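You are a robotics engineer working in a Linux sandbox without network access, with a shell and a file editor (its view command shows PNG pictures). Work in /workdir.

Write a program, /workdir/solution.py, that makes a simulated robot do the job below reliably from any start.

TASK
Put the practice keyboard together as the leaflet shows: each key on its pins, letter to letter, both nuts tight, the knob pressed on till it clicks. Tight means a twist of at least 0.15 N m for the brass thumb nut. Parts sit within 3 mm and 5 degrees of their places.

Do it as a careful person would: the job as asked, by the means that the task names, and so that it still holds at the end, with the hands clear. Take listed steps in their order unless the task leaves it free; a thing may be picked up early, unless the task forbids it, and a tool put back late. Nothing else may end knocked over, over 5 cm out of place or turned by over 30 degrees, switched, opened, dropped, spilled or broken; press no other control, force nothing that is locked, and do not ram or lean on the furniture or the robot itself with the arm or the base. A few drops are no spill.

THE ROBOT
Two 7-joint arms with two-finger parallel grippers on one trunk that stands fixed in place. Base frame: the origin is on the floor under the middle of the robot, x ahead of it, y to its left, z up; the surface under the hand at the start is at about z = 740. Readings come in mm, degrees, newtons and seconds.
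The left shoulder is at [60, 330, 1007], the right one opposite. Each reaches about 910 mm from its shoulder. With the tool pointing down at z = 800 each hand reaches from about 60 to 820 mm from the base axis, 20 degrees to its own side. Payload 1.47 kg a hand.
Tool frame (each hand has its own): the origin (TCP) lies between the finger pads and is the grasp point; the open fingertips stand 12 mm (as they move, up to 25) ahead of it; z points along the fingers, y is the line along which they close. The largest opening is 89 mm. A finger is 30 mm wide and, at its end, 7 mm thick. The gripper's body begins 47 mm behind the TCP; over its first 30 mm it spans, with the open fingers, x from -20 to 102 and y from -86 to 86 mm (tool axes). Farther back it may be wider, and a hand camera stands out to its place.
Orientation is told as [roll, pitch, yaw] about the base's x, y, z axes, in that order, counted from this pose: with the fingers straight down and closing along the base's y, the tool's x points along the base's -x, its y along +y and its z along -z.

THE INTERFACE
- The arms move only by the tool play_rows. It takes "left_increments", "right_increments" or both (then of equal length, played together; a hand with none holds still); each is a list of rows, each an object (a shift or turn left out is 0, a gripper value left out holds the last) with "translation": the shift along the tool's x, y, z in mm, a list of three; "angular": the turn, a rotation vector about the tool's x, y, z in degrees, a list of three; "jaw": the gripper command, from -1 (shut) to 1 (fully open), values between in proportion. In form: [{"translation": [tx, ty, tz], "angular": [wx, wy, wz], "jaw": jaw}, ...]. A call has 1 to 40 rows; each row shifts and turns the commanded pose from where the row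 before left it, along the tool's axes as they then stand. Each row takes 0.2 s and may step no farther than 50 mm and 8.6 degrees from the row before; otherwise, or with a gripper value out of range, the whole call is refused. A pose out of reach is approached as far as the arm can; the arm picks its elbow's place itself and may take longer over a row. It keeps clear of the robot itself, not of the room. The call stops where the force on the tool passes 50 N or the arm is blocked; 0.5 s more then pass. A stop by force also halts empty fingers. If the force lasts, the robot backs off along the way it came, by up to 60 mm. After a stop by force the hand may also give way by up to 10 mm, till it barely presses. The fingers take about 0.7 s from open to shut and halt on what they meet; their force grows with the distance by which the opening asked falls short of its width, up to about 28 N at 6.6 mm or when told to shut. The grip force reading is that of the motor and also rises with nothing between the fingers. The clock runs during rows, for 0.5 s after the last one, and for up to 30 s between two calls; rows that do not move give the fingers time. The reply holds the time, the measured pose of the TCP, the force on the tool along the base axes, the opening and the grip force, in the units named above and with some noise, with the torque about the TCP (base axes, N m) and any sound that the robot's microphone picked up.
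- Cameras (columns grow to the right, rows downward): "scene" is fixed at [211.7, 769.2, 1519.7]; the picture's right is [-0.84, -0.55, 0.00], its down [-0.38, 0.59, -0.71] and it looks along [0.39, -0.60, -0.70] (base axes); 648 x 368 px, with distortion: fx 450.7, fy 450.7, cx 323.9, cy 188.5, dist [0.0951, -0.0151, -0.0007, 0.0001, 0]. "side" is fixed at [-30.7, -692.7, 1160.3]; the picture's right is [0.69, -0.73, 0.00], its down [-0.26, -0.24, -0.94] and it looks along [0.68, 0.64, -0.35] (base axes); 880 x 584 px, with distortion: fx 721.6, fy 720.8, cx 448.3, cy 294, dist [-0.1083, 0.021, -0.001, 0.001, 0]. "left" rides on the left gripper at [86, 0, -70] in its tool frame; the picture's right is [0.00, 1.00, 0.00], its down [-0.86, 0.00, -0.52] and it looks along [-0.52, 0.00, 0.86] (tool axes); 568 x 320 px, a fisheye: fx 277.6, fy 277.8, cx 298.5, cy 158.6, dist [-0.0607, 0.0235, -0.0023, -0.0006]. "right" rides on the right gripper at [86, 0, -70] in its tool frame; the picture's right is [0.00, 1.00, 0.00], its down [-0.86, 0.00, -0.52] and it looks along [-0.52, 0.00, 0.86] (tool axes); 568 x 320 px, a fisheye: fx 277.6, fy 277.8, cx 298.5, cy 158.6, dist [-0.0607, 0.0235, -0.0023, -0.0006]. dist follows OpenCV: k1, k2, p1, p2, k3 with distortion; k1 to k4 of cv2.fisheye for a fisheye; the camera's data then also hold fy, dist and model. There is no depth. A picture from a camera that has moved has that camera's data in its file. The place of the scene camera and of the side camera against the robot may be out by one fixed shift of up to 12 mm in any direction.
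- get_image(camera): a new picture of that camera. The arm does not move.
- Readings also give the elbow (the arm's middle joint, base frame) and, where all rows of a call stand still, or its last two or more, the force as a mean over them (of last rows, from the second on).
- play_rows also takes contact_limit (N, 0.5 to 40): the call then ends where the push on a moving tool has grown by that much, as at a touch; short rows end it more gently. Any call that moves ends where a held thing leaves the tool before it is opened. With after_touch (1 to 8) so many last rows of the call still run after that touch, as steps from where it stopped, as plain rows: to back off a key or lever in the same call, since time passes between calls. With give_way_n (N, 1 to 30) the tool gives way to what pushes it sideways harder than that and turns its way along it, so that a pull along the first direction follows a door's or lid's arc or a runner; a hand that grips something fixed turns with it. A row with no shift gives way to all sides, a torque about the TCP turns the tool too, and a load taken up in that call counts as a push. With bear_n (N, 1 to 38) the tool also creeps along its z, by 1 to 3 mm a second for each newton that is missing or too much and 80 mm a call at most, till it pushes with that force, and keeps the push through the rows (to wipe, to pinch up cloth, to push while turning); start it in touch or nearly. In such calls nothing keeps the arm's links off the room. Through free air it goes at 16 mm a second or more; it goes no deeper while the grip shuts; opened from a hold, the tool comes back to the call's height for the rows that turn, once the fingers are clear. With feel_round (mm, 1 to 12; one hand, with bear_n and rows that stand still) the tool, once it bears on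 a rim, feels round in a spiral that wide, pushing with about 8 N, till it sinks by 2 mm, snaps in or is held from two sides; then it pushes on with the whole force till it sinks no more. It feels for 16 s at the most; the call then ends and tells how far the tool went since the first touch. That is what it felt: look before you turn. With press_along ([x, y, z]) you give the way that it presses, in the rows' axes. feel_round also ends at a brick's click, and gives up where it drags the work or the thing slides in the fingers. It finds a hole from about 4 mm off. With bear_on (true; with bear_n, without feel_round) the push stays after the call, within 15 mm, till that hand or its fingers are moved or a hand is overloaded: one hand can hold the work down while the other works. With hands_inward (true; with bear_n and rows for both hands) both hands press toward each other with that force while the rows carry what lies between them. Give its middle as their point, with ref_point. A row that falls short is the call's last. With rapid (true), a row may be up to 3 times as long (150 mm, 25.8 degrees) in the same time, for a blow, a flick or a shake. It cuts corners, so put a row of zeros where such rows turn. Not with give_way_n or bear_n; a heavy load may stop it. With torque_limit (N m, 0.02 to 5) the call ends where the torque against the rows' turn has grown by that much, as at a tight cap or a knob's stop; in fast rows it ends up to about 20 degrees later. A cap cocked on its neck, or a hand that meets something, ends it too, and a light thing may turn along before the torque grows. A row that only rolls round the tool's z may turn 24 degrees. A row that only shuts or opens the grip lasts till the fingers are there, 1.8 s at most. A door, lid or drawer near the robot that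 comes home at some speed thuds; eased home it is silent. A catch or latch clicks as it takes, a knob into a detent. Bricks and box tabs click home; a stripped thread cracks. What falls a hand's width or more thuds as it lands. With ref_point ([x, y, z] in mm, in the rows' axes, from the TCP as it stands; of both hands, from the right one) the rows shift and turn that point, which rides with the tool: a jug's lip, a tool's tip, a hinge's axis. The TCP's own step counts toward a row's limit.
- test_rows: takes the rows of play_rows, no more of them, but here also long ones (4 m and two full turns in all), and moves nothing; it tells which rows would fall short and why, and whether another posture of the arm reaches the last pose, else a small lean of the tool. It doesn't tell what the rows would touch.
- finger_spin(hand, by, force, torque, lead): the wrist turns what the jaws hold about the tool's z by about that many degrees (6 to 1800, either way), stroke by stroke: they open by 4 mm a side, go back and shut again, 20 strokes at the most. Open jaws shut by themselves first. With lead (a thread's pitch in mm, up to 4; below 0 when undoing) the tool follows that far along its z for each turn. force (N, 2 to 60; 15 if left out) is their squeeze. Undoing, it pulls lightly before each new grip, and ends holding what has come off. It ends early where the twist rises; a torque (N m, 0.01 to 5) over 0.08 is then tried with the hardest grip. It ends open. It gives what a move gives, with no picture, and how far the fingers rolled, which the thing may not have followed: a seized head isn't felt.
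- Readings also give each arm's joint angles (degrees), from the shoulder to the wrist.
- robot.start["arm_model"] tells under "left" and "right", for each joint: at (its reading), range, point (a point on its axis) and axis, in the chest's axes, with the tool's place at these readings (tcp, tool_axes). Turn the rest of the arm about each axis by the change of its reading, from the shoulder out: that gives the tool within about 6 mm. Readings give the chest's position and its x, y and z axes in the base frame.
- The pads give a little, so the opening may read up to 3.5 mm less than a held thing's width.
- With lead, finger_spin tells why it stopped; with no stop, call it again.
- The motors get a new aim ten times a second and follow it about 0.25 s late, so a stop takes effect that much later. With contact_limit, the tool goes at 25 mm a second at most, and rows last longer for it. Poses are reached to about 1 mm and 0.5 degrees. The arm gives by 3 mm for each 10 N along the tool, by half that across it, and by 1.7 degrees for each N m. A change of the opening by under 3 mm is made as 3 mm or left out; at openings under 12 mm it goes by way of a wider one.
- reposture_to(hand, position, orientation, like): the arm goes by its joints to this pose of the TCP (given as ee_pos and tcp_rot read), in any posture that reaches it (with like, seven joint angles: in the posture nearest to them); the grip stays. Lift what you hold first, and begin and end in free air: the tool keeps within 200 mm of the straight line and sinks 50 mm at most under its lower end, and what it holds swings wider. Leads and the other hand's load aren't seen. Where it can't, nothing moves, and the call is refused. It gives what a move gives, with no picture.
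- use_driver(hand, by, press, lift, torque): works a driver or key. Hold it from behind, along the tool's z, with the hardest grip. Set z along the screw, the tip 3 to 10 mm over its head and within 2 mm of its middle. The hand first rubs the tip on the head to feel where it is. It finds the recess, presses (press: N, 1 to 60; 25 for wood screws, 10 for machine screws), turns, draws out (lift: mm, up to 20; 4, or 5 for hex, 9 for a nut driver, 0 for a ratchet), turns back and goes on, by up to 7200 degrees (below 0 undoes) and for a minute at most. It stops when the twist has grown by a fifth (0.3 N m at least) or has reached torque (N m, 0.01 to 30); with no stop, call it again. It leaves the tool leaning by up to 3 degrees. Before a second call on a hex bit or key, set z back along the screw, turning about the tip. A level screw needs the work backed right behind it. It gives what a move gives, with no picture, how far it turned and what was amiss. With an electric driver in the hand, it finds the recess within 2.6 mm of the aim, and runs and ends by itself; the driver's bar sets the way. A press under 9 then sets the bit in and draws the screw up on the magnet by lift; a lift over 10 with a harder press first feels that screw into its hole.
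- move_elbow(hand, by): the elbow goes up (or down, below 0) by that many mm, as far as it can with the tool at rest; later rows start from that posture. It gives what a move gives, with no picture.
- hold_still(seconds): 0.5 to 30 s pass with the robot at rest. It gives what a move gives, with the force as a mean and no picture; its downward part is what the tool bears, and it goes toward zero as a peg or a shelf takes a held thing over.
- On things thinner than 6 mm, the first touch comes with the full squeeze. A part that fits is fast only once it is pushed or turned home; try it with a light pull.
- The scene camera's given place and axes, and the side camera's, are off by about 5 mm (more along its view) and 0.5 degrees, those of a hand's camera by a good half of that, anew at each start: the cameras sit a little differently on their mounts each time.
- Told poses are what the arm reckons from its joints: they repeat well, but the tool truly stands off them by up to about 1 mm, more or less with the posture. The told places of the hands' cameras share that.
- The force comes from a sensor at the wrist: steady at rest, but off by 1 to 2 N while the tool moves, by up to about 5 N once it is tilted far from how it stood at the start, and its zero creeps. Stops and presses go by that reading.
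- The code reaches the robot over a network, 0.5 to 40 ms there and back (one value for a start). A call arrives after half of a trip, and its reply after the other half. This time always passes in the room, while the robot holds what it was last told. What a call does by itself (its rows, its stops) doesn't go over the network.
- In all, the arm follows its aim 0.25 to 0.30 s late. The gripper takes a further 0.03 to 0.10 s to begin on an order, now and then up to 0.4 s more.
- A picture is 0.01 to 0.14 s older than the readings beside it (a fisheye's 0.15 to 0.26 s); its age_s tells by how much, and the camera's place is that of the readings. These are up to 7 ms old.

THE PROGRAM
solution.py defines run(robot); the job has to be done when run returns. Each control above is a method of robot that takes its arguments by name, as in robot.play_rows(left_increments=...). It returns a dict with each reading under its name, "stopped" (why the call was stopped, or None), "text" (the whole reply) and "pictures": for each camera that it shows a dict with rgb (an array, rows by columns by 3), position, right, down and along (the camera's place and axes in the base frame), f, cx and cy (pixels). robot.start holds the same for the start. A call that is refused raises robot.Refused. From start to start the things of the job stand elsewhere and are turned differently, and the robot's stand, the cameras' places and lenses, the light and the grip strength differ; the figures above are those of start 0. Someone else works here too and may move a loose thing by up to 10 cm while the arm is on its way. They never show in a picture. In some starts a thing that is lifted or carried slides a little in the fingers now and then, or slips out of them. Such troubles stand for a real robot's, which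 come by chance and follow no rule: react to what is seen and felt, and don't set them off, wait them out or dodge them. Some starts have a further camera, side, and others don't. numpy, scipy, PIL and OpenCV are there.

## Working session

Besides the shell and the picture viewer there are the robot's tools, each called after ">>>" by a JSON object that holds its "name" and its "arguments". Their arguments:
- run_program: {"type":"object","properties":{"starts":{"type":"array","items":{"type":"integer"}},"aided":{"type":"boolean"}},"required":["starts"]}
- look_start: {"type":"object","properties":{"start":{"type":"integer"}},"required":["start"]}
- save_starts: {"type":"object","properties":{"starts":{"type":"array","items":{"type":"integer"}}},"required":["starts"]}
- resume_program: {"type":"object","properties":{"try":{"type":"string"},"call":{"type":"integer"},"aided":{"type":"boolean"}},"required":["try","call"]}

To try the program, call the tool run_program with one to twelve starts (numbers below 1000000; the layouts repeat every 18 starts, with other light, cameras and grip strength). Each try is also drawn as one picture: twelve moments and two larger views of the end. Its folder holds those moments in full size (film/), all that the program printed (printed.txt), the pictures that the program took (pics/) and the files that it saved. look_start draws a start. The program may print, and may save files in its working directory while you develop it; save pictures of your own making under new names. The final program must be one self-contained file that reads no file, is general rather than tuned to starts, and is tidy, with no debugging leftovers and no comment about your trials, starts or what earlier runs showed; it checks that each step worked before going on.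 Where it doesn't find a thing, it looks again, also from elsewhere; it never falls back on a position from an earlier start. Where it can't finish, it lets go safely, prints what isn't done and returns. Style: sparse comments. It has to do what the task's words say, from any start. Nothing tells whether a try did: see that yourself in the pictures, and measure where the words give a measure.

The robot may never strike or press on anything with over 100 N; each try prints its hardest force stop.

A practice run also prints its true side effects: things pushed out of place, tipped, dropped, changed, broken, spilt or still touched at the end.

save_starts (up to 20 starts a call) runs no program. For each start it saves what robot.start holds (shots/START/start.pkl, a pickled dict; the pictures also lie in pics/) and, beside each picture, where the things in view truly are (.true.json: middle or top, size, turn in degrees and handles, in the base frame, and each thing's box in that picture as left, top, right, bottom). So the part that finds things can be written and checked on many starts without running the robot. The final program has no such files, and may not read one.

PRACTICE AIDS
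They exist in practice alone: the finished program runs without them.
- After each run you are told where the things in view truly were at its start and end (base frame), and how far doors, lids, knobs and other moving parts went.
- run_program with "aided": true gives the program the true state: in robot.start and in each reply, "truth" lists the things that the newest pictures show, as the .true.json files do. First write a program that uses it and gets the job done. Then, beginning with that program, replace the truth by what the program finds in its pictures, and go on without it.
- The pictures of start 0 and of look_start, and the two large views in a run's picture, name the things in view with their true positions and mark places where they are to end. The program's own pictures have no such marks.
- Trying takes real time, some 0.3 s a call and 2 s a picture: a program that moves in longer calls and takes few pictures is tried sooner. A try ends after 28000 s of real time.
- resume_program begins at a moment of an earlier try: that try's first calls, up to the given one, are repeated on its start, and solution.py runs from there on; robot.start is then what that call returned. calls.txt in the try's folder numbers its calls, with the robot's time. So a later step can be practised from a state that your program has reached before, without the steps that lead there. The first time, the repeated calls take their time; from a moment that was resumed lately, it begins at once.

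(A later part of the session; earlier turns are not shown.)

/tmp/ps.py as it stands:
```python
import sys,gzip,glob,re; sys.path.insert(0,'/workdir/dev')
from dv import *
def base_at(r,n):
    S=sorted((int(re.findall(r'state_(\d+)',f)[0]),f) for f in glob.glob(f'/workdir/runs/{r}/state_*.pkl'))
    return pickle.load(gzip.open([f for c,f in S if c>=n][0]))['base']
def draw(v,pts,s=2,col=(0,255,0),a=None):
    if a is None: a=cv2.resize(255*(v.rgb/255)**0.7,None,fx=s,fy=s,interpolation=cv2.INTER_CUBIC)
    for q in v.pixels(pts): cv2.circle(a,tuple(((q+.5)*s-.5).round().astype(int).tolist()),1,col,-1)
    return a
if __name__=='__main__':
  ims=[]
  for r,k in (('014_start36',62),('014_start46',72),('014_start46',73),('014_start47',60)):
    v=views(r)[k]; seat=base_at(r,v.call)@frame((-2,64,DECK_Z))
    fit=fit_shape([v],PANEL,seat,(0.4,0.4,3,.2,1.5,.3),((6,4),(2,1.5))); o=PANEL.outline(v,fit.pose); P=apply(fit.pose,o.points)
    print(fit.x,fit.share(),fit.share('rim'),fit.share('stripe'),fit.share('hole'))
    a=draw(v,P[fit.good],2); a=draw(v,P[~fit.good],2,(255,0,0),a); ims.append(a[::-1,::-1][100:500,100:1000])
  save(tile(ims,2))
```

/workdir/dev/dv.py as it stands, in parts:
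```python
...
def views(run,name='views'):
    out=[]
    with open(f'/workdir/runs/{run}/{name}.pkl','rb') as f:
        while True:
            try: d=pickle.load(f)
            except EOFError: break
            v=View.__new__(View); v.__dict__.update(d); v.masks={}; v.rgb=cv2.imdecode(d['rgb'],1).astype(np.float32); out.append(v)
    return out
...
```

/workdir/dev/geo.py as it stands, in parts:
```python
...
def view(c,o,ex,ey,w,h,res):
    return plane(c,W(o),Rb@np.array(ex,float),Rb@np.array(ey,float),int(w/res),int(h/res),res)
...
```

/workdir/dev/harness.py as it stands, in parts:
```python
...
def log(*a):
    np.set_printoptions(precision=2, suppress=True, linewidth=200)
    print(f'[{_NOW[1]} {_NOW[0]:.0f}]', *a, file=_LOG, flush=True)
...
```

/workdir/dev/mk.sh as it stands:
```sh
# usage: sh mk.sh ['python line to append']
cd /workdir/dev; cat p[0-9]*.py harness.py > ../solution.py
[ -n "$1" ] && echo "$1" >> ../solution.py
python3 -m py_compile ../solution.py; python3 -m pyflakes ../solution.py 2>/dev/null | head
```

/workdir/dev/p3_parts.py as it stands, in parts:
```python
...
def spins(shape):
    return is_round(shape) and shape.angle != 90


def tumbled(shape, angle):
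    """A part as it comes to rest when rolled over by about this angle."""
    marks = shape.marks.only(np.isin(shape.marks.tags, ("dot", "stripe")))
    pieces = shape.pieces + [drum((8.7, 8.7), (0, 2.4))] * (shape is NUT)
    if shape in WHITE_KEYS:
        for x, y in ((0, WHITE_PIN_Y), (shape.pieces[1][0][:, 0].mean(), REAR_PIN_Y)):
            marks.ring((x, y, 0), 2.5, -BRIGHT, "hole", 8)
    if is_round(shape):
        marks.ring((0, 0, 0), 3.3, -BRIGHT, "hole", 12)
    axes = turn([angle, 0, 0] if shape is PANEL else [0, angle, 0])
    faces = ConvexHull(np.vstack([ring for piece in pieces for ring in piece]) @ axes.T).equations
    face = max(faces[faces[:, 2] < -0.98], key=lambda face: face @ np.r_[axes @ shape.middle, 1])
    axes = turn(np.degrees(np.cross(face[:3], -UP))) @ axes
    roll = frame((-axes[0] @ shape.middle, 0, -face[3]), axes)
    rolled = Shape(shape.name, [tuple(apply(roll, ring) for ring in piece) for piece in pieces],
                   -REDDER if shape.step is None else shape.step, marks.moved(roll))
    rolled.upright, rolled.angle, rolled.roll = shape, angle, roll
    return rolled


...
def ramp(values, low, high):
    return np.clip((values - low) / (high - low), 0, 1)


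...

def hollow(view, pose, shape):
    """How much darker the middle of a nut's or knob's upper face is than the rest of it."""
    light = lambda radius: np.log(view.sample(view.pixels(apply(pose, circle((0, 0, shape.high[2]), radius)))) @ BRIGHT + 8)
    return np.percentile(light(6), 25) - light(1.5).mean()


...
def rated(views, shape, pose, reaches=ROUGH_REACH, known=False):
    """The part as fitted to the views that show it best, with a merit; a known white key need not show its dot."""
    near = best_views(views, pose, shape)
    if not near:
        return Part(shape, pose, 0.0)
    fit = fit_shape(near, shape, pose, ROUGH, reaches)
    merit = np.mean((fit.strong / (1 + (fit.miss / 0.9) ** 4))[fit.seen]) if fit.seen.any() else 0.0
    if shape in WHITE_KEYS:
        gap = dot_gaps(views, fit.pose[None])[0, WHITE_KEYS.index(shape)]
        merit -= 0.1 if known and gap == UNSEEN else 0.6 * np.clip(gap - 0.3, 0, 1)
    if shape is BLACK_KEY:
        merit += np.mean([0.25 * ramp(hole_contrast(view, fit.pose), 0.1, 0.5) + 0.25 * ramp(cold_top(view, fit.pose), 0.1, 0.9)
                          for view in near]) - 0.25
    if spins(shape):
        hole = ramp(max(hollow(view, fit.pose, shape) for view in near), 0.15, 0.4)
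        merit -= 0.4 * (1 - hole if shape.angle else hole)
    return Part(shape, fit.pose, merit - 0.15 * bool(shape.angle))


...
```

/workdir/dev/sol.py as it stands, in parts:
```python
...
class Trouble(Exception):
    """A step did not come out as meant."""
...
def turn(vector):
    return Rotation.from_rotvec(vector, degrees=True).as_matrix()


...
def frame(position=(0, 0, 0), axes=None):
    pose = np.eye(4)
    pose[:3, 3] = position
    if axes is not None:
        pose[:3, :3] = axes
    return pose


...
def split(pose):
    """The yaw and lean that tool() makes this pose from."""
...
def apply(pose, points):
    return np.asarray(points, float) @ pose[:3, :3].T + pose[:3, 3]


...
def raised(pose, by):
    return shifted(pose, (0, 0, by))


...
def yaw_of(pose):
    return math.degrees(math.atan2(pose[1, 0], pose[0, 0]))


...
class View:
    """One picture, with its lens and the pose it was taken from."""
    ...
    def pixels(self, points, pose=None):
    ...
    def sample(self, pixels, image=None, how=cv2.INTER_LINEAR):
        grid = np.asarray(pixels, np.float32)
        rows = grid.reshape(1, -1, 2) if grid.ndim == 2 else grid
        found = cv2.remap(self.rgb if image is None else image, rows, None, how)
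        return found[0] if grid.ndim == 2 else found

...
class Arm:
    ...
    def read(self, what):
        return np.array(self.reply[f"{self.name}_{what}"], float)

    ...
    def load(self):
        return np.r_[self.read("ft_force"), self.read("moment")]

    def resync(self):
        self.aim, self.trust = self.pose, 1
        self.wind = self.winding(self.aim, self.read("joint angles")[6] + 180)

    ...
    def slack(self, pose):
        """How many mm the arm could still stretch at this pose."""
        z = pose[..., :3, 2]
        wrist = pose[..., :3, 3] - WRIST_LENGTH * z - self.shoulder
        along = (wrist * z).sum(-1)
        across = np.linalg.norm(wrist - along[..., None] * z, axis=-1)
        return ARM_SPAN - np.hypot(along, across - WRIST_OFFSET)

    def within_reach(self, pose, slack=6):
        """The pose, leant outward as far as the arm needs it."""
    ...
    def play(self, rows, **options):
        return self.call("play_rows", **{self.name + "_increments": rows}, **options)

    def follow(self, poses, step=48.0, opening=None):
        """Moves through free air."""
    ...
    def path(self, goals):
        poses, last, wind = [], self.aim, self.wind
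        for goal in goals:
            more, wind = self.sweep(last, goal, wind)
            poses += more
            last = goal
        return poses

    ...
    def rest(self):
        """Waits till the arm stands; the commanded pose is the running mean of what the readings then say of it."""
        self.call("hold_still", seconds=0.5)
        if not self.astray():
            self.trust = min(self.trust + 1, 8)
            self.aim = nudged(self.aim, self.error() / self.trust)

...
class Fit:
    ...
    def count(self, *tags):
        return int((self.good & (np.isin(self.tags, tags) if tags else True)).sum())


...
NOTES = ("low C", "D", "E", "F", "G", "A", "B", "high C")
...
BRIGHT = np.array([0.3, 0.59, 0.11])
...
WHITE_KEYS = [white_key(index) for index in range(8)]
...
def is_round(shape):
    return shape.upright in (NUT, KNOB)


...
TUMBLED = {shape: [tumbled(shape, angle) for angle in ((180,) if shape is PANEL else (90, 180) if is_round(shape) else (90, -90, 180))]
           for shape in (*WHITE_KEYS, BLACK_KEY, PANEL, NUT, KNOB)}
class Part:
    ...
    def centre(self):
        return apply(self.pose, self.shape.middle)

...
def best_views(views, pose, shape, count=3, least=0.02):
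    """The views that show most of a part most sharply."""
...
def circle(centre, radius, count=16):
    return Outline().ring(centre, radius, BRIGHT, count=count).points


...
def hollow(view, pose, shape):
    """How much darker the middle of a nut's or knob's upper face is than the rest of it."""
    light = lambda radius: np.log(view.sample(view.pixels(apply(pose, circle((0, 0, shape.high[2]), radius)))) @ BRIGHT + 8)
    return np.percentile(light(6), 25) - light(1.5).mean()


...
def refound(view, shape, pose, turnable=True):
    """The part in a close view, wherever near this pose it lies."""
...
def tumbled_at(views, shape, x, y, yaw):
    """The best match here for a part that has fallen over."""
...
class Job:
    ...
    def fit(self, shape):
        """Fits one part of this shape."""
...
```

View /tmp/a.png

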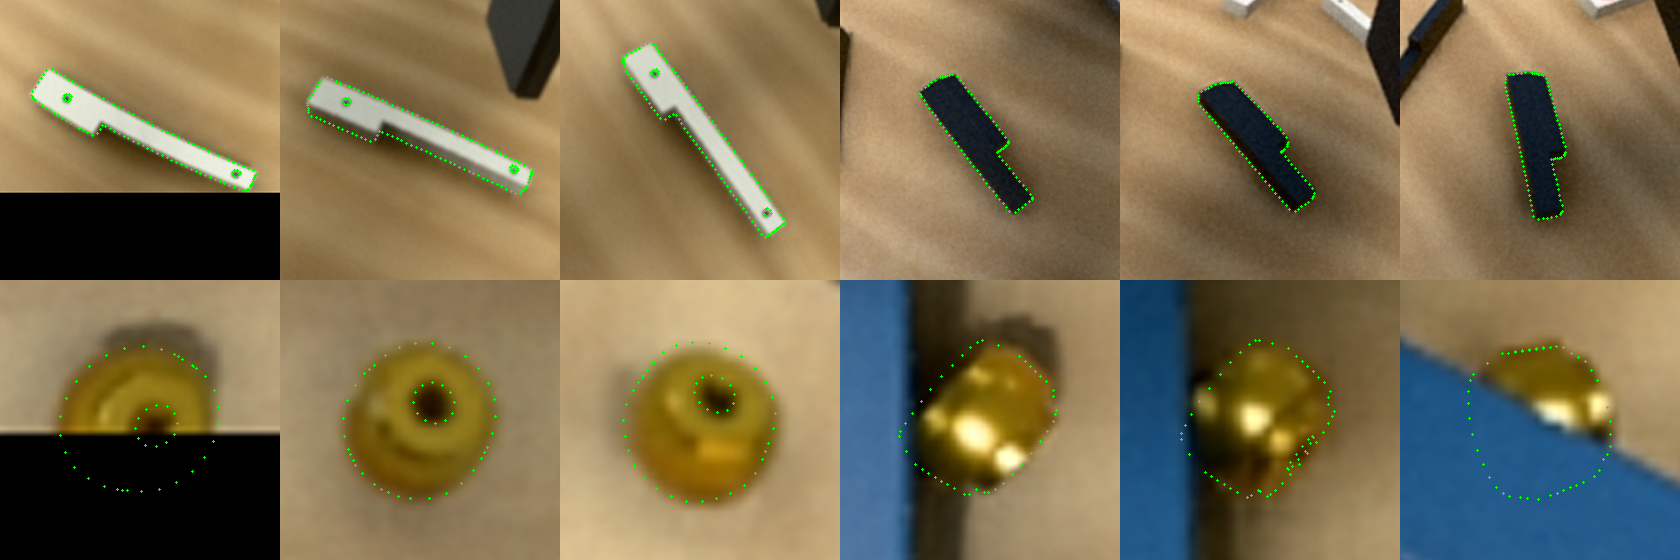

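```bash
cd /workdir/dev; cat > /tmp/mt.py <<'E'
# collects close views with the pose that the fingers then went to
import sys,time,re,glob; sys.path.insert(0,'/tmp')
from ps import *
T=pickle.load(open('/tmp/takes.pkl','rb'))
print(len(T),{n:sum(t[2]==n for t in T) for n in set(t[2] for t in T)}, sorted(set(t[0][:3] for t in T)))
print(T[0][:4],T[0][5:])
E
python3 /tmp/mt.py
cat > /tmp/rg.py <<'E'
import sys,time; sys.path.insert(0,'/tmp')
from ps import *
T=pickle.load(open('/tmp/takes.pkl','rb'))
def mk(d):
    v=View.__new__(View); v.__dict__.update(d); v.masks={}; v.rgb=v.rgb.astype(np.float32); return v
S={s.name:s for s in TUMBLED}; M={}; t0=time.time()
for r,k,name,pose,d,tr,sp in T:
    s=S[name]
    if sys.argv[1]=='round' and not is_round(s) or sys.argv[1]=='keys' and is_round(s): continue
    v=mk(d); p=refound(v,s,pose)
    if p.merit>.8 and not is_round(s): continue
    q=tumbled_at([v],s,*p.centre[:2],yaw_of(pose))
    M.setdefault(name if s not in WHITE_KEYS else 'white',[]).append((p.merit,q.merit,p.merit-q.merit))
    if p.merit-q.merit<.1: print(r,k,name,sp,round(p.merit,2),q.shape.angle,round(q.merit,2), round(hollow(v,p.pose,s),2) if is_round(s) else '',flush=True)
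for n,m in M.items(): print(n,len(m),np.percentile(m,(0,5,50,95,100),axis=0).T.round(2).tolist())
print(time.time()-t0)
E
python3 /tmp/rg.py round > /tmp/r1.txt 2>&1 & python3 /tmp/rg.py keys > /tmp/r2.txt 2>&1; wait; cat /tmp/r1.txt /tmp/r2.txt
```

```text
359 {'top panel': 19, 'E': 22, 'D': 20, 'high C': 21, 'knob': 8, 'A': 15, 'nut': 40, 'low C': 33, 'F': 22, 'B': 23, 'G': 16, 'black key': 120} ['013', '014']
('013_start11', 16, 'black key', array([[  -0.92,    0.39,   -0.  ,  454.29],
       [  -0.39,   -0.92,   -0.  , -215.82],
       [  -0.  ,   -0.  ,    1.  ,  739.72],
       [   0.  ,    0.  ,    0.  ,    1.  ]])) (False, False)
013_start9 61 nut False 0.59 90 0.63 -0.0
014_start36 69 nut False 0.61 90 0.59 -0.01
014_start38 63 nut False 0.57 90 0.6 -0.0
014_start39 77 nut False 0.72 90 0.69 -0.01
014_start41 74 nut False 0.29 180 0.66 1.24
014_start41 79 nut False 0.23 180 0.73 1.44
014_start41 84 nut False 0.25 180 0.73 0.92
014_start41 89 nut False 0.24 180 0.71 1.01
014_start43 70 nut False 0.68 90 0.61 0.0
014_start46 75 nut False 0.71 90 0.67 -0.01
014_start47 65 nut False 0.66 90 0.64 -0.0
014_start49 69 nut False 0.69 90 0.63 -0.01
014_start49 72 nut False 0.61 90 0.6 0.0
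014_start53 99 nut False 0.2 90 0.29 1.27
014_start53 104 nut False 0.26 180 0.75 1.19
014_start53 109 nut False 0.29 180 0.77 1.15
nut 40 [[0.2, 0.24, 0.79, 0.96, 0.98], [0.29, 0.58, 0.66, 0.73, 0.77], [-0.5, -0.48, 0.14, 0.31, 0.33]]
knob 8 [[0.88, 0.89, 0.96, 0.99, 0.99], [0.53, 0.53, 0.57, 0.6, 0.6], [0.28, 0.3, 0.4, 0.42, 0.42]]
17.34729027748108
black key 5 [[0.7, 0.7, 0.77, 0.79, 0.8], [0.31, 0.32, 0.35, 0.38, 0.38], [0.32, 0.33, 0.4, 0.47, 0.47]]
white 3 [[0.71, 0.71, 0.76, 0.79, 0.8], [0.36, 0.36, 0.37, 0.47, 0.48], [0.22, 0.24, 0.4, 0.43, 0.43]]
48.11281204223633
```

```bash
cd /workdir/dev; cat > /tmp/mo.py <<'E'
import sys,time; sys.path.insert(0,'/tmp')
from ps import *
T=pickle.load(open('/tmp/takes.pkl','rb'))
def mk(d):
    v=View.__new__(View); v.__dict__.update(d); v.masks={}; v.rgb=v.rgb.astype(np.float32); return v
def mott(v,c,h):
    pts=np.vstack([circle((*c[:2],740+h),r) for r in (2,4.5,6.5)])
    l=np.log(v.sample(v.pixels(pts))@BRIGHT+8); return np.ptp(np.percentile(l,(10,90)))
S={s.name:s for s in TUMBLED}; out={}
for r,k,name,pose,d,tr,sp in T:
    s=S[name]
    if is_round(s):
        v=mk(d); p=refound(v,s,pose); out.setdefault(name,[]).append(round(mott(v,p.centre,s.high[2]),2))
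for n in out: print(n,sorted(map(float,out[n])))
out={}
for r in sorted(glob.glob('/workdir/runs/017*')):
    r=r.split('/')[-1]; V=views(r,'survey')[:12]
    st=pickle.load(gzip.open(sorted(glob.glob(f'/workdir/runs/{r}/state_*.pkl'),key=lambda f:int(re.findall(r'state_(\d+)',f)[0]))[0]))
    for p in st['parts'][0]:
        s=S[p['shape']]
        if is_round(s): out.setdefault(s.name,[]).append(round(min(mott(v,p['pose'][:3,3],s.high[2]) for v in best_views(V,p['pose'],s)),2))
for n in out: print('survey',n,sorted(map(float,out[n])))
V=views('014_start39'); print([round(mott(V[k],np.array([584,-74.]),16),2) for k in (74,75,76)])
E
python3 /tmp/mo.py
```

```text
nut [0.01, 0.01, 0.02, 0.02, 0.02, 0.02, 0.02, 0.03, 0.03, 0.03, 0.03, 0.03, 0.03, 0.03, 0.03, 0.03, 0.03, 0.03, 0.04, 0.04, 0.04, 0.04, 0.04, 0.04, 0.05, 0.05, 0.05, 0.05, 0.05, 0.05, 0.1, 0.18, 0.31, 0.48, 1.03, 1.04, 1.35, 1.36, 1.38, 1.78]
knob [0.03, 0.04, 0.04, 0.04, 0.06, 0.07, 0.08, 0.1]
survey nut [0.01, 0.01, 0.01, 0.01, 0.01, 0.02, 0.02, 0.02, 0.02, 0.02, 0.02, 0.02, 0.02, 0.02, 0.03, 0.03, 0.03, 0.03, 0.03, 0.03, 0.04, 0.04, 0.04, 0.05]
survey knob [0.01, 0.01, 0.01, 0.01, 0.01, 0.01, 0.01, 0.01, 0.01, 0.02, 0.02, 0.02]
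[np.float64(0.98), np.float64(0.95), np.float64(0.81)]
```

```bash
cd /workdir/dev; cat > ed.py <<'E'
def edit(f, *pairs):
    p = open(f).read()
    for a, b in pairs:
        assert p.count(a) == 1, (f, p.count(a), a)
        p = p.replace(a, b)
    open(f, 'w').write(p)
E
python3 - <<'E'
from ed import edit
edit('p3_parts.py',
('''def hollow(view, pose, shape):
    """How much darker the middle of a nut's or knob's upper face is than the rest of it."""
    light = lambda radius: np.log(view.sample(view.pixels(apply(pose, circle((0, 0, shape.high[2]), radius)))) @ BRIGHT + 8)
    return np.percentile(light(6), 25) - light(1.5).mean()
''', '''def face_doubt(view, pose, shape):
    """How badly a nut's or knob's upper face suits the way it is thought to lie: plain, mottled or with a hole."""
    middle, rim = (np.log(view.sample(view.pixels(apply(pose, circle((0, 0, shape.upright.high[2]), radius)))) @ BRIGHT + 8)
                   for radius in (1.5, 6))
    hole, mottle = ramp(np.percentile(rim, 25) - middle.mean(), 0.15, 0.4), np.ptp(np.percentile(np.r_[middle, rim], (10, 90)))
    return {0: max(hole, 0.4 * ramp(mottle, 0.2, 0.6)), 90: max(0.5 * hole, ramp(mottle, 0.18, 0.08)), 180: 1 - hole}[shape.angle]
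'''),
('''    if spins(shape):
        hole = ramp(max(hollow(view, fit.pose, shape) for view in near), 0.15, 0.4)
        merit -= 0.4 * (1 - hole if shape.angle else hole)
''', '''    if is_round(shape):
        merit -= 0.4 * np.median([face_doubt(view, fit.pose, shape) for view in near])
'''))
E
cat > x_drop.py <<'E'

_rng = np.random.default_rng()
_DROPS = {'black key': 2, 'nut': 3, 'knob': 2, **{n: 1 for n in _rng.choice(NOTES, 3, replace=False)}}
_pick = Job.pick
def _pick2(self, shape):
    seat = _pick(self, shape)
    if not shape.angle and _DROPS.get(shape.name, 0) > 0:
        _DROPS[shape.name] -= 1
        arm = self.arm
        up = arm.within_reach(raised(arm.aim, 95), 20)
        roll = _rng.uniform(50, 80)
        tries = [up @ frame(axes=turn([s * roll, 0, 0])) for s in (1, -1)]
        goal = max(tries, key=lambda g: arm.slack(g))
        arm.follow([up])
        try:
            arm.follow([goal])
        except Trouble: pass
        arm.rest(); arm.resync()
        log('DROP', shape.name, round(roll), arm.pose[:3, 3])
        arm.play([{'jaw': 0.5}])
        arm.follow([up])
        raise Trouble('provoked')
    return seat
Job.pick = _pick2
E
sh mk.sh "$(cat x_drop.py)"; sed -i 's/round(hollow(v,p.pose,s),2) if is_round(s) else ..,//' /tmp/rg.py; python3 /tmp/rg.py round | tail -12
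```

```text
013_start12 79 nut False 0.65 90 0.6
014_start41 74 nut False 0.29 180 0.66
014_start41 79 nut False 0.23 180 0.73
014_start41 84 nut False 0.25 180 0.73
014_start41 89 nut False 0.24 180 0.71
014_start53 99 nut False 0.2 90 0.29
014_start53 104 nut False 0.26 180 0.75
014_start53 109 nut False 0.29 180 0.77
nut 40 [[0.2, 0.24, 0.79, 0.96, 0.98], [0.17, 0.19, 0.27, 0.73, 0.77], [-0.5, -0.48, 0.52, 0.71, 0.73]]
knob 8 [[0.88, 0.89, 0.96, 0.99, 0.99], [0.13, 0.14, 0.2, 0.23, 0.24], [0.68, 0.7, 0.76, 0.81, 0.81]]
21.59708333015442
```

>>> {"name": "run_program", "arguments": {"starts": [1,2,3,4,6,7,10,11]}}

```text
start 1: the program ran to its end; ended at 1521 s after 860 calls; force stops 0; side effects: none; picture: runs/019_start1/film.png
truly, at the start (base frame, mm): low c piano key middle [752.0, 362.0, 748.0], turned -102.0 degrees; black piano key middle [529.0, 283.0, 753.0], turned -95.0 degrees; note d piano key middle [761.0, -261.0, 748.0], turned 131.0 degrees; black piano key middle [416.0, -296.0, 753.0], turned 134.0 degrees; note e piano key middle [514.0, 538.0, 748.0], turned -90.0 degrees; note f piano key middle [594.0, -246.0, 748.0], turned -70.0 degrees; black piano key middle [646.0, -353.0, 753.0], turned -163.0 degrees; note g piano key middle [466.0, 379.0, 748.0], turned 111.0 degrees; black piano key middle [643.0, 602.0, 753.0], turned 160.0 degrees; note a piano key middle [421.0, -18.0, 748.0], turned -156.0 degrees; black piano key middle [792.0, 14.0, 753.0], turned 179.0 degrees; note b piano key middle [768.0, 446.0, 748.0], turned -113.0 degrees; high c piano key middle [721.0, 305.0, 748.0], turned -87.0 degrees; top panel middle [723.0, 65.0, 746.0], turned -88.0 degrees; brass thumb nut middle [507.0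, -125.0, 748.0], turned 42.0 degrees; brass thumb nut middle [423.0, -203.0, 748.0], turned 82.0 degrees
truly, at the end (base frame, mm): low c piano key middle [575.0, 148.0, 770.0], turned -90.0 degrees; black piano key middle [599.0, 139.0, 775.0], turned -90.0 degrees; note d piano key middle [574.0, 125.0, 770.0], turned -90.0 degrees; black piano key middle [600.0, 42.0, 775.0], turned -90.0 degrees; note e piano key middle [575.0, 102.0, 770.0], turned -90.0 degrees; note f piano key middle [575.0, 78.0, 770.0], turned -90.0 degrees; black piano key middle [599.0, 111.0, 775.0], turned -90.0 degrees; note g piano key middle [575.0, 54.0, 770.0], turned -90.0 degrees; black piano key middle [600.0, 69.0, 775.0], turned -91.0 degrees; note a piano key middle [574.0, 31.0, 770.0], turned -91.0 degrees; black piano key middle [600.0, 15.0, 775.0], turned -90.0 degrees; note b piano key middle [574.0, 7.0, 770.0], turned -90.0 degrees; high c piano key middle [575.0, -16.0, 770.0], turned -90.0 degrees; top panel middle [639.0, 89.0, 785.0], turned -90.0 degrees; brass thumb nut middle [578.0, -120.0, 748.0], turned -89.0 degrees; brass thumb nut middle [438.0, -158.0, 752.0], turned 87.0 degrees
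Stopped: a place was out of the right arm's reach
Not fitted: 2 x nut, 1 x knob

start 2: the program ran to its end; ended at 1988 s after 1015 calls; force stops 0; side effects: none; picture: runs/019_start2/film.png
truly, at the start (base frame, mm): low c piano key middle [855.0, 506.0, 748.0], turned -109.0 degrees; black piano key middle [549.0, 573.0, 753.0], turned -87.0 degrees; note d piano key middle [606.0, -228.0, 748.0], turned 95.0 degrees; black piano key middle [733.0, -268.0, 753.0], turned -37.0 degrees; note e piano key middle [536.0, 494.0, 748.0], turned -76.0 degrees; note f piano key middle [848.0, -180.0, 748.0], turned -103.0 degrees; black piano key middle [431.0, -257.0, 753.0], turned 166.0 degrees; note g piano key middle [400.0, 385.0, 748.0], turned -79.0 degrees; black piano key middle [576.0, 378.0, 753.0], turned -57.0 degrees; note a piano key middle [352.0, 64.0, 748.0], turned 172.0 degrees; black piano key middle [576.0, -103.0, 753.0], turned 87.0 degrees; note b piano key middle [723.0, 415.0, 748.0], turned -93.0 degrees; high c piano key middle [380.0, 227.0, 748.0], turned 32.0 degrees; top panel middle [719.0, 194.0, 746.0], turned -87.0 degrees; brass thumb nut middle [765.0, -120.0, 748.0], turned 81.0 degrees; brass thumb nut middle [665.0, -138.0, 748.0], turned -54.0 degrees
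truly, at the end (base frame, mm): low c piano key middle [573.0, 199.0, 770.0], turned -90.0 degrees; black piano key middle [598.0, 120.0, 775.0], turned -90.0 degrees; note d piano key middle [574.0, 175.0, 770.0], turned -90.0 degrees; black piano key middle [598.0, 66.0, 775.0], turned -90.0 degrees; note e piano key middle [573.0, 151.0, 770.0], turned -90.0 degrees; note f piano key middle [573.0, 128.0, 770.0], turned -90.0 degrees; black piano key middle [598.0, 92.0, 775.0], turned -90.0 degrees; note g piano key middle [573.0, 104.0, 770.0], turned -90.0 degrees; black piano key middle [598.0, 161.0, 775.0], turned -90.0 degrees; note a piano key middle [574.0, 81.0, 770.0], turned -90.0 degrees; black piano key middle [599.0, 189.0, 775.0], turned -90.0 degrees; note b piano key middle [573.0, 58.0, 770.0], turned -90.0 degrees; high c piano key middle [573.0, 34.0, 770.0], turned -90.0 degrees; top panel middle [637.0, 140.0, 785.0], turned -90.0 degrees; brass thumb nut middle [638.0, 276.0, 799.0], turned 95.0 degrees; brass thumb nut middle [637.0, 4.0, 799.0], turned 79.0 degrees
Stopped: the knob is not where it was
Not fitted: 1 x knob

start 3: the program ran to its end; ended at 1975 s after 1005 calls; force stops 0; side effects: none; picture: runs/019_start3/film.png
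truly, at the start (base frame, mm): low c piano key middle [685.0, 343.0, 748.0], turned -83.0 degrees; black piano key middle [539.0, 337.0, 753.0], turned -75.0 degrees; note d piano key middle [477.0, -147.0, 748.0], turned 69.0 degrees; black piano key middle [741.0, -321.0, 753.0], turned -138.0 degrees; note e piano key middle [511.0, 387.0, 748.0], turned -89.0 degrees; note f piano key middle [762.0, -154.0, 748.0], turned -71.0 degrees; black piano key middle [345.0, -188.0, 753.0], turned 31.0 degrees; note g piano key middle [370.0, 250.0, 748.0], turned 67.0 degrees; black piano key middle [572.0, 433.0, 753.0], turned -77.0 degrees; note a piano key middle [778.0, -235.0, 748.0], turned -94.0 degrees; black piano key middle [481.0, -318.0, 753.0], turned -102.0 degrees; note b piano key middle [832.0, 456.0, 748.0], turned 129.0 degrees; high c piano key middle [705.0, 295.0, 748.0], turned -90.0 degrees; top panel middle [740.0, 112.0, 746.0], turned -82.0 degrees; brass thumb nut middle [619.0, -206.0, 748.0], turned 20.0 degrees; brass thumb nut middle [706.0, -83.0, 748.0], turned 163.0 degrees
truly, at the end (base frame, mm): low c piano key middle [573.0, 149.0, 770.0], turned -89.0 degrees; black piano key middle [598.0, 140.0, 775.0], turned -90.0 degrees; note d piano key middle [574.0, 126.0, 770.0], turned -90.0 degrees; black piano key middle [599.0, 43.0, 775.0], turned -89.0 degrees; note e piano key middle [574.0, 102.0, 770.0], turned -90.0 degrees; note f piano key middle [574.0, 79.0, 770.0], turned -90.0 degrees; black piano key middle [600.0, 17.0, 775.0], turned -89.0 degrees; note g piano key middle [574.0, 55.0, 770.0], turned -89.0 degrees; black piano key middle [599.0, 70.0, 775.0], turned -90.0 degrees; note a piano key middle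 [575.0, 32.0, 770.0], turned -89.0 degrees; black piano key middle [599.0, 111.0, 775.0], turned -89.0 degrees; note b piano key middle [575.0, 8.0, 770.0], turned -90.0 degrees; high c piano key middle [575.0, -15.0, 770.0], turned -89.0 degrees; top panel middle [638.0, 92.0, 785.0], turned -90.0 degrees; brass thumb nut middle [637.0, 227.0, 799.0], turned -23.0 degrees; brass thumb nut middle [640.0, -45.0, 799.0], turned 155.0 degrees
Stopped: the knob is not where it was
Not fitted: 1 x knob

start 4: the program ran to its end; ended at 1816 s after 936 calls; force stops 0; side effects: none; picture: runs/019_start4/film.png
truly, at the start (base frame, mm): low c piano key middle [633.0, 381.0, 748.0], turned 110.0 degrees; black piano key middle [391.0, 141.0, 753.0], turned 103.0 degrees; note d piano key middle [747.0, -303.0, 748.0], turned -18.0 degrees; black piano key middle [382.0, -51.0, 753.0], turned 85.0 degrees; note e piano key middle [573.0, 492.0, 748.0], turned 77.0 degrees; note f piano key middle [585.0, -260.0, 748.0], turned -1.0 degrees; black piano key middle [450.0, -339.0, 753.0], turned -127.0 degrees; note g piano key middle [281.0, 275.0, 748.0], turned 100.0 degrees; black piano key middle [415.0, 426.0, 753.0], turned -5.0 degrees; note a piano key middle [442.0, -172.0, 748.0], turned 79.0 degrees; black piano key middle [637.0, -129.0, 753.0], turned -85.0 degrees; note b piano key middle [849.0, 352.0, 748.0], turned -35.0 degrees; high c piano key middle [642.0, 292.0, 748.0], turned -94.0 degrees; top panel middle [728.0, 87.0, 746.0], turned -83.0 degrees; brass thumb nut middle [613.0, -392.0, 748.0], turned 26.0 degrees; brass thumb nut middle [660.0, -192.0, 748.0], turned 158.0 degrees
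truly, at the end (base frame, mm): low c piano key middle [575.0, 149.0, 770.0], turned -89.0 degrees; black piano key middle [600.0, 43.0, 775.0], turned -89.0 degrees; note d piano key middle [575.0, 126.0, 770.0], turned -89.0 degrees; black piano key middle [600.0, 16.0, 775.0], turned -89.0 degrees; note e piano key middle [575.0, 102.0, 770.0], turned -89.0 degrees; note f piano key middle [575.0, 79.0, 770.0], turned -89.0 degrees; black piano key middle [600.0, 70.0, 775.0], turned -89.0 degrees; note g piano key middle [575.0, 54.0, 770.0], turned -89.0 degrees; black piano key middle [599.0, 139.0, 775.0], turned -90.0 degrees; note a piano key middle [576.0, 31.0, 770.0], turned -89.0 degrees; black piano key middle [599.0, 111.0, 775.0], turned -89.0 degrees; note b piano key middle [576.0, 8.0, 770.0], turned -89.0 degrees; high c piano key middle [576.0, -16.0, 770.0], turned -89.0 degrees; top panel middle [638.0, 91.0, 785.0], turned -89.0 degrees; brass thumb nut middle [640.0, -45.0, 799.0], turned 62.0 degrees; brass thumb nut middle [638.0, 227.0, 799.0], turned 138.0 degrees
Stopped: a place was out of the left arm's reach
Not fitted: 1 x knob

start 6: the program ran to its end; ended at 1279 s after 647 calls; force stops 0; side effects: none; picture: runs/019_start6/film.png
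truly, at the start (base frame, mm): low c piano key middle [751.0, 290.0, 748.0], turned -75.0 degrees; black piano key middle [634.0, 404.0, 753.0], turned -17.0 degrees; note d piano key middle [653.0, -324.0, 748.0], turned 97.0 degrees; black piano key middle [448.0, -136.0, 753.0], turned 4.0 degrees; note e piano key middle [552.0, 562.0, 748.0], turned 64.0 degrees; note f piano key middle [852.0, -321.0, 748.0], turned -33.0 degrees; black piano key middle [358.0, -139.0, 753.0], turned 52.0 degrees; note g piano key middle [517.0, 341.0, 748.0], turned -81.0 degrees; black piano key middle [760.0, 518.0, 753.0], turned -83.0 degrees; note a piano key middle [394.0, 19.0, 748.0], turned -137.0 degrees; black piano key middle [517.0, -159.0, 753.0], turned 180.0 degrees; note b piano key middle [792.0, 415.0, 748.0], turned -74.0 degrees; high c piano key middle [445.0, 475.0, 748.0], turned 97.0 degrees; top panel middle [770.0, 80.0, 746.0], turned -91.0 degrees; brass thumb nut middle [827.0, 71.0, 748.0], turned -171.0 degrees; brass thumb nut middle [682.0, -181.0, 748.0], turned 148.0 degrees
truly, at the end (base frame, mm): low c piano key middle [625.0, 148.0, 770.0], turned -90.0 degrees; black piano key middle [650.0, 139.0, 775.0], turned -90.0 degrees; note d piano key middle [625.0, 125.0, 770.0], turned -90.0 degrees; black piano key middle [649.0, 69.0, 775.0], turned -90.0 degrees; note e piano key middle [625.0, 101.0, 770.0], turned -90.0 degrees; note f piano key middle [624.0, 78.0, 770.0], turned -91.0 degrees; black piano key middle [650.0, 15.0, 775.0], turned -89.0 degrees; note g piano key middle [624.0, 54.0, 770.0], turned -90.0 degrees; black piano key middle [650.0, 110.0, 775.0], turned -90.0 degrees; note a piano key middle [624.0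, 31.0, 770.0], turned -90.0 degrees; black piano key middle [649.0, 42.0, 775.0], turned -89.0 degrees; note b piano key middle [856.0, 313.0, 748.0], turned -179.0 degrees; high c piano key middle [445.0, 475.0, 748.0], turned 97.0 degrees; top panel middle [770.0, 80.0, 746.0], turned -91.0 degrees; brass thumb nut middle [827.0, 71.0, 748.0], turned -171.0 degrees; brass thumb nut middle [682.0, -181.0, 748.0], turned 148.0 degrees
Stopped: the B lies another way
Not fitted: 1 x B, 1 x high C, 1 x top panel, 2 x nut, 1 x knob

start 7: the program ran to its end; ended at 1782 s after 954 calls; force stops 0; side effects: none; picture: runs/019_start7/film.png
truly, at the start (base frame, mm): low c piano key middle [723.0, 284.0, 748.0], turned -89.0 degrees; black piano key middle [501.0, 237.0, 753.0], turned -83.0 degrees; note d piano key middle [770.0, -361.0, 748.0], turned -127.0 degrees; black piano key middle [377.0, 73.0, 753.0], turned -75.0 degrees; note e piano key middle [381.0, 428.0, 748.0], turned -120.0 degrees; note f piano key middle [698.0, -210.0, 748.0], turned -88.0 degrees; black piano key middle [482.0, -376.0, 753.0], turned -59.0 degrees; note g piano key middle [554.0, 358.0, 748.0], turned 122.0 degrees; black piano key middle [704.0, 493.0, 753.0], turned 39.0 degrees; note a piano key middle [576.0, -219.0, 748.0], turned 7.0 degrees; black piano key middle [692.0, -155.0, 753.0], turned -104.0 degrees; note b piano key middle [841.0, 350.0, 748.0], turned 84.0 degrees; high c piano key middle [703.0, 230.0, 748.0], turned -100.0 degrees; top panel middle [735.0, 30.0, 746.0], turned -88.0 degrees; brass thumb nut middle [511.0, -176.0, 748.0], turned 45.0 degrees; brass thumb nut middle [533.0, -440.0, 748.0], turned 3.0 degrees
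truly, at the end (base frame, mm): low c piano key middle [574.0, 98.0, 770.0], turned -90.0 degrees; black piano key middle [599.0, 60.0, 775.0], turned -91.0 degrees; note d piano key middle [574.0, 74.0, 770.0], turned -91.0 degrees; black piano key middle [598.0, -9.0, 775.0], turned -90.0 degrees; note e piano key middle [575.0, 50.0, 770.0], turned -91.0 degrees; note f piano key middle [574.0, 27.0, 770.0], turned -91.0 degrees; black piano key middle [598.0, -36.0, 775.0], turned -90.0 degrees; note g piano key middle [574.0, 4.0, 770.0], turned -90.0 degrees; black piano key middle [599.0, 88.0, 775.0], turned -90.0 degrees; note a piano key middle [573.0, -20.0, 770.0], turned -91.0 degrees; black piano key middle [599.0, 18.0, 775.0], turned -90.0 degrees; note b piano key middle [573.0, -43.0, 770.0], turned -90.0 degrees; high c piano key middle [573.0, -67.0, 770.0], turned -90.0 degrees; top panel middle [638.0, 38.0, 785.0], turned -90.0 degrees; brass thumb nut middle [534.0, -123.0, 748.0], turned -107.0 degrees; brass thumb nut middle [637.0, -97.0, 799.0], turned 53.0 degrees
Stopped: the nut cannot be taken where it lies
Not fitted: 1 x nut, 1 x knob

start 10: the program ran to its end; ended at 1575 s after 892 calls; force stops 0; side effects: none; picture: runs/019_start10/film.png
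truly, at the start (base frame, mm): low c piano key middle [679.0, 340.0, 748.0], turned -92.0 degrees; black piano key middle [418.0, 348.0, 753.0], turned -81.0 degrees; note d piano key middle [467.0, -178.0, 748.0], turned 49.0 degrees; black piano key middle [395.0, -292.0, 753.0], turned -73.0 degrees; note e piano key middle [533.0, 402.0, 748.0], turned -89.0 degrees; note f piano key middle [801.0, -316.0, 748.0], turned -156.0 degrees; black piano key middle [609.0, -365.0, 753.0], turned -119.0 degrees; note g piano key middle [453.0, 555.0, 748.0], turned -134.0 degrees; black piano key middle [529.0, 301.0, 753.0], turned -89.0 degrees; note a piano key middle [425.0, 215.0, 748.0], turned -16.0 degrees; black piano key middle [418.0, -21.0, 753.0], turned 16.0 degrees; note b piano key middle [656.0, 478.0, 748.0], turned -68.0 degrees; high c piano key middle [696.0, 289.0, 748.0], turned -87.0 degrees; top panel middle [737.0, 102.0, 746.0], turned -100.0 degrees; brass thumb nut middle [628.0, -117.0, 748.0], turned -6.0 degrees; brass thumb nut middle [894.0, -157.0, 748.0], turned -14.0 degrees
truly, at the end (base frame, mm): low c piano key middle [575.0, 148.0, 770.0], turned -90.0 degrees; black piano key middle [600.0, 69.0, 775.0], turned -90.0 degrees; note d piano key middle [575.0, 124.0, 770.0], turned -90.0 degrees; black piano key middle [600.0, 15.0, 775.0], turned -90.0 degrees; note e piano key middle [575.0, 101.0, 770.0], turned -90.0 degrees; note f piano key middle [575.0, 77.0, 770.0], turned -90.0 degrees; black piano key middle [599.0, 43.0, 775.0], turned -90.0 degrees; note g piano key middle [574.0, 54.0, 770.0], turned -90.0 degrees; black piano key middle [600.0, 139.0, 775.0], turned -90.0 degrees; note a piano key middle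 [575.0, 31.0, 770.0], turned -90.0 degrees; black piano key middle [599.0, 110.0, 775.0], turned -90.0 degrees; note b piano key middle [575.0, 7.0, 770.0], turned -90.0 degrees; high c piano key middle [575.0, -17.0, 770.0], turned -90.0 degrees; top panel middle [639.0, 90.0, 785.0], turned -90.0 degrees; brass thumb nut middle [756.0, -38.0, 748.0], turned -107.0 degrees; brass thumb nut middle [629.0, -153.0, 748.0], turned -4.0 degrees
Stopped: a place was out of the right arm's reach
Not fitted: 2 x nut, 1 x knob

start 11: the program ran to its end; ended at 662 s after 327 calls; force stops 0; side effects: none; picture: runs/019_start11/film.png
truly, at the start (base frame, mm): low c piano key middle [688.0, 352.0, 748.0], turned -88.0 degrees; black piano key middle [351.0, 220.0, 753.0], turned 71.0 degrees; note d piano key middle [402.0, -108.0, 748.0], turned -86.0 degrees; black piano key middle [365.0, -61.0, 753.0], turned 81.0 degrees; note e piano key middle [510.0, 551.0, 748.0], turned 108.0 degrees; note f piano key middle [732.0, -248.0, 748.0], turned -74.0 degrees; black piano key middle [464.0, -240.0, 753.0], turned -157.0 degrees; note g piano key middle [477.0, 385.0, 748.0], turned 93.0 degrees; black piano key middle [627.0, 467.0, 753.0], turned 109.0 degrees; note a piano key middle [576.0, -126.0, 748.0], turned -66.0 degrees; black piano key middle [727.0, -181.0, 753.0], turned 95.0 degrees; note b piano key middle [807.0, 502.0, 748.0], turned 156.0 degrees; high c piano key middle [678.0, 289.0, 748.0], turned -99.0 degrees; top panel middle [733.0, 76.0, 746.0], turned -95.0 degrees; brass thumb nut middle [412.0, 2.0, 748.0], turned 154.0 degrees; brass thumb nut middle [572.0, -294.0, 748.0], turned 34.0 degrees
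truly, at the end (base frame, mm): low c piano key middle [688.0, 352.0, 748.0], turned -88.0 degrees; black piano key middle [600.0, 139.0, 775.0], turned -90.0 degrees; note d piano key middle [402.0, -108.0, 748.0], turned -86.0 degrees; black piano key middle [600.0, 15.0, 775.0], turned -90.0 degrees; note e piano key middle [510.0, 551.0, 748.0], turned 108.0 degrees; note f piano key middle [732.0, -251.0, 748.0], turned -76.0 degrees; black piano key middle [389.0, 108.0, 746.0], turned -58.0 degrees; note g piano key middle [477.0, 385.0, 748.0], turned 93.0 degrees; black piano key middle [599.0, 110.0, 775.0], turned -90.0 degrees; note a piano key middle [576.0, -126.0, 748.0], turned -66.0 degrees; black piano key middle [599.0, 70.0, 775.0], turned -90.0 degrees; note b piano key middle [807.0, 502.0, 748.0], turned 156.0 degrees; high c piano key middle [678.0, 289.0, 748.0], turned -99.0 degrees; top panel middle [733.0, 76.0, 746.0], turned -95.0 degrees; brass thumb nut middle [412.0, 2.0, 748.0], turned 154.0 degrees; brass thumb nut middle [572.0, -294.0, 748.0], turned 34.0 degrees
Stopped: the left arm fell short
Not fitted: 1 x black key, 1 x low C, 1 x D, 1 x E, 1 x F, 1 x G, 1 x A, 1 x B, 1 x high C, 1 x top panel, 2 x nut, 1 x knob
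```

```bash
cd /workdir; ls dev; wc -l dev/p*.py; cat dev/mk.sh; cat dev/x_drop.py; cat dev/brief.sh; cat /tmp/f.sh
```

```text
ba.pkl
ba.py
bak
bases.pkl
brief.sh
dv.py
e1.py
e2.py
e3.py
e4.py
e5.py
ed.py
fing.py
geo.py
harness.py
k1.py
mk.sh
mont.py
old_p5.txt
ov.py
p1_core.py
p2_fit.py
p3_parts.py
p4_plan.py
p5_job.py
sol.py
t_col.py
t_find.py
t_plan.py
vlib.py
x_drop.py
x_hand.py
x_nut.py
xlib.py
  408 dev/p1_core.py
  221 dev/p2_fit.py
  485 dev/p3_parts.py
  263 dev/p4_plan.py
  642 dev/p5_job.py
 2019 total
# usage: sh mk.sh ['python line to append']
cd /workdir/dev; cat p[0-9]*.py harness.py > ../solution.py
[ -n "$1" ] && echo "$1" >> ../solution.py
python3 -m py_compile ../solution.py; python3 -m pyflakes ../solution.py 2>/dev/null | head

_rng = np.random.default_rng()
_DROPS = {'black key': 2, 'nut': 3, 'knob': 2, **{n: 1 for n in _rng.choice(NOTES, 3, replace=False)}}
_pick = Job.pick
def _pick2(self, shape):
    seat = _pick(self, shape)
    if not shape.angle and _DROPS.get(shape.name, 0) > 0:
        _DROPS[shape.name] -= 1
        arm = self.arm
        up = arm.within_reach(raised(arm.aim, 95), 20)
        roll = _rng.uniform(50, 80)
        tries = [up @ frame(axes=turn([s * roll, 0, 0])) for s in (1, -1)]
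        goal = max(tries, key=lambda g: arm.slack(g))
        arm.follow([up])
        try:
            arm.follow([goal])
        except Trouble: pass
        arm.rest(); arm.resync()
        log('DROP', shape.name, round(roll), arm.pose[:3, 3])
        arm.play([{'jaw': 0.5}])
        arm.follow([up])
        raise Trouble('provoked')
    return seat
Job.pick = _pick2
for r in "$@"; do echo "== $r"; grep -h "TROUBLE\|missed\|NOT SEATED\|travel\|MISSING\|real\|fetch\|Trace\|NOTE" /workdir/runs/$r/log.txt | sed 's/np.float64//g; s/array//g; s/parts \([0-9]*\) .*MISSING/parts \1 MISSING/' | cut -c1-170; echo "downs: $(grep -h ' down ' /workdir/runs/$r/log.txt | grep -v TROUBLE | awk '{printf "%s ", $4}')"; grep -h "heard\|left the\|leaves" /workdir/runs/$r/mycalls.txt | sed 's/\[[^]]*\]//g' | cut -c1-220; done
# f.sh RUN from to [grep -v pattern]
sed 's/np.float64//g; s/array//g; s/  */ /g; s/\[ /[/g' /workdir/runs/$1/log.txt | awk -v a=$2 -v b=$3 '{n=substr($1,2)+0} n>=a && n<=b' | grep -v "checkpoint\|base \[0. 0.${4:+\|$4}" | cut -c1-${W:-170}
```

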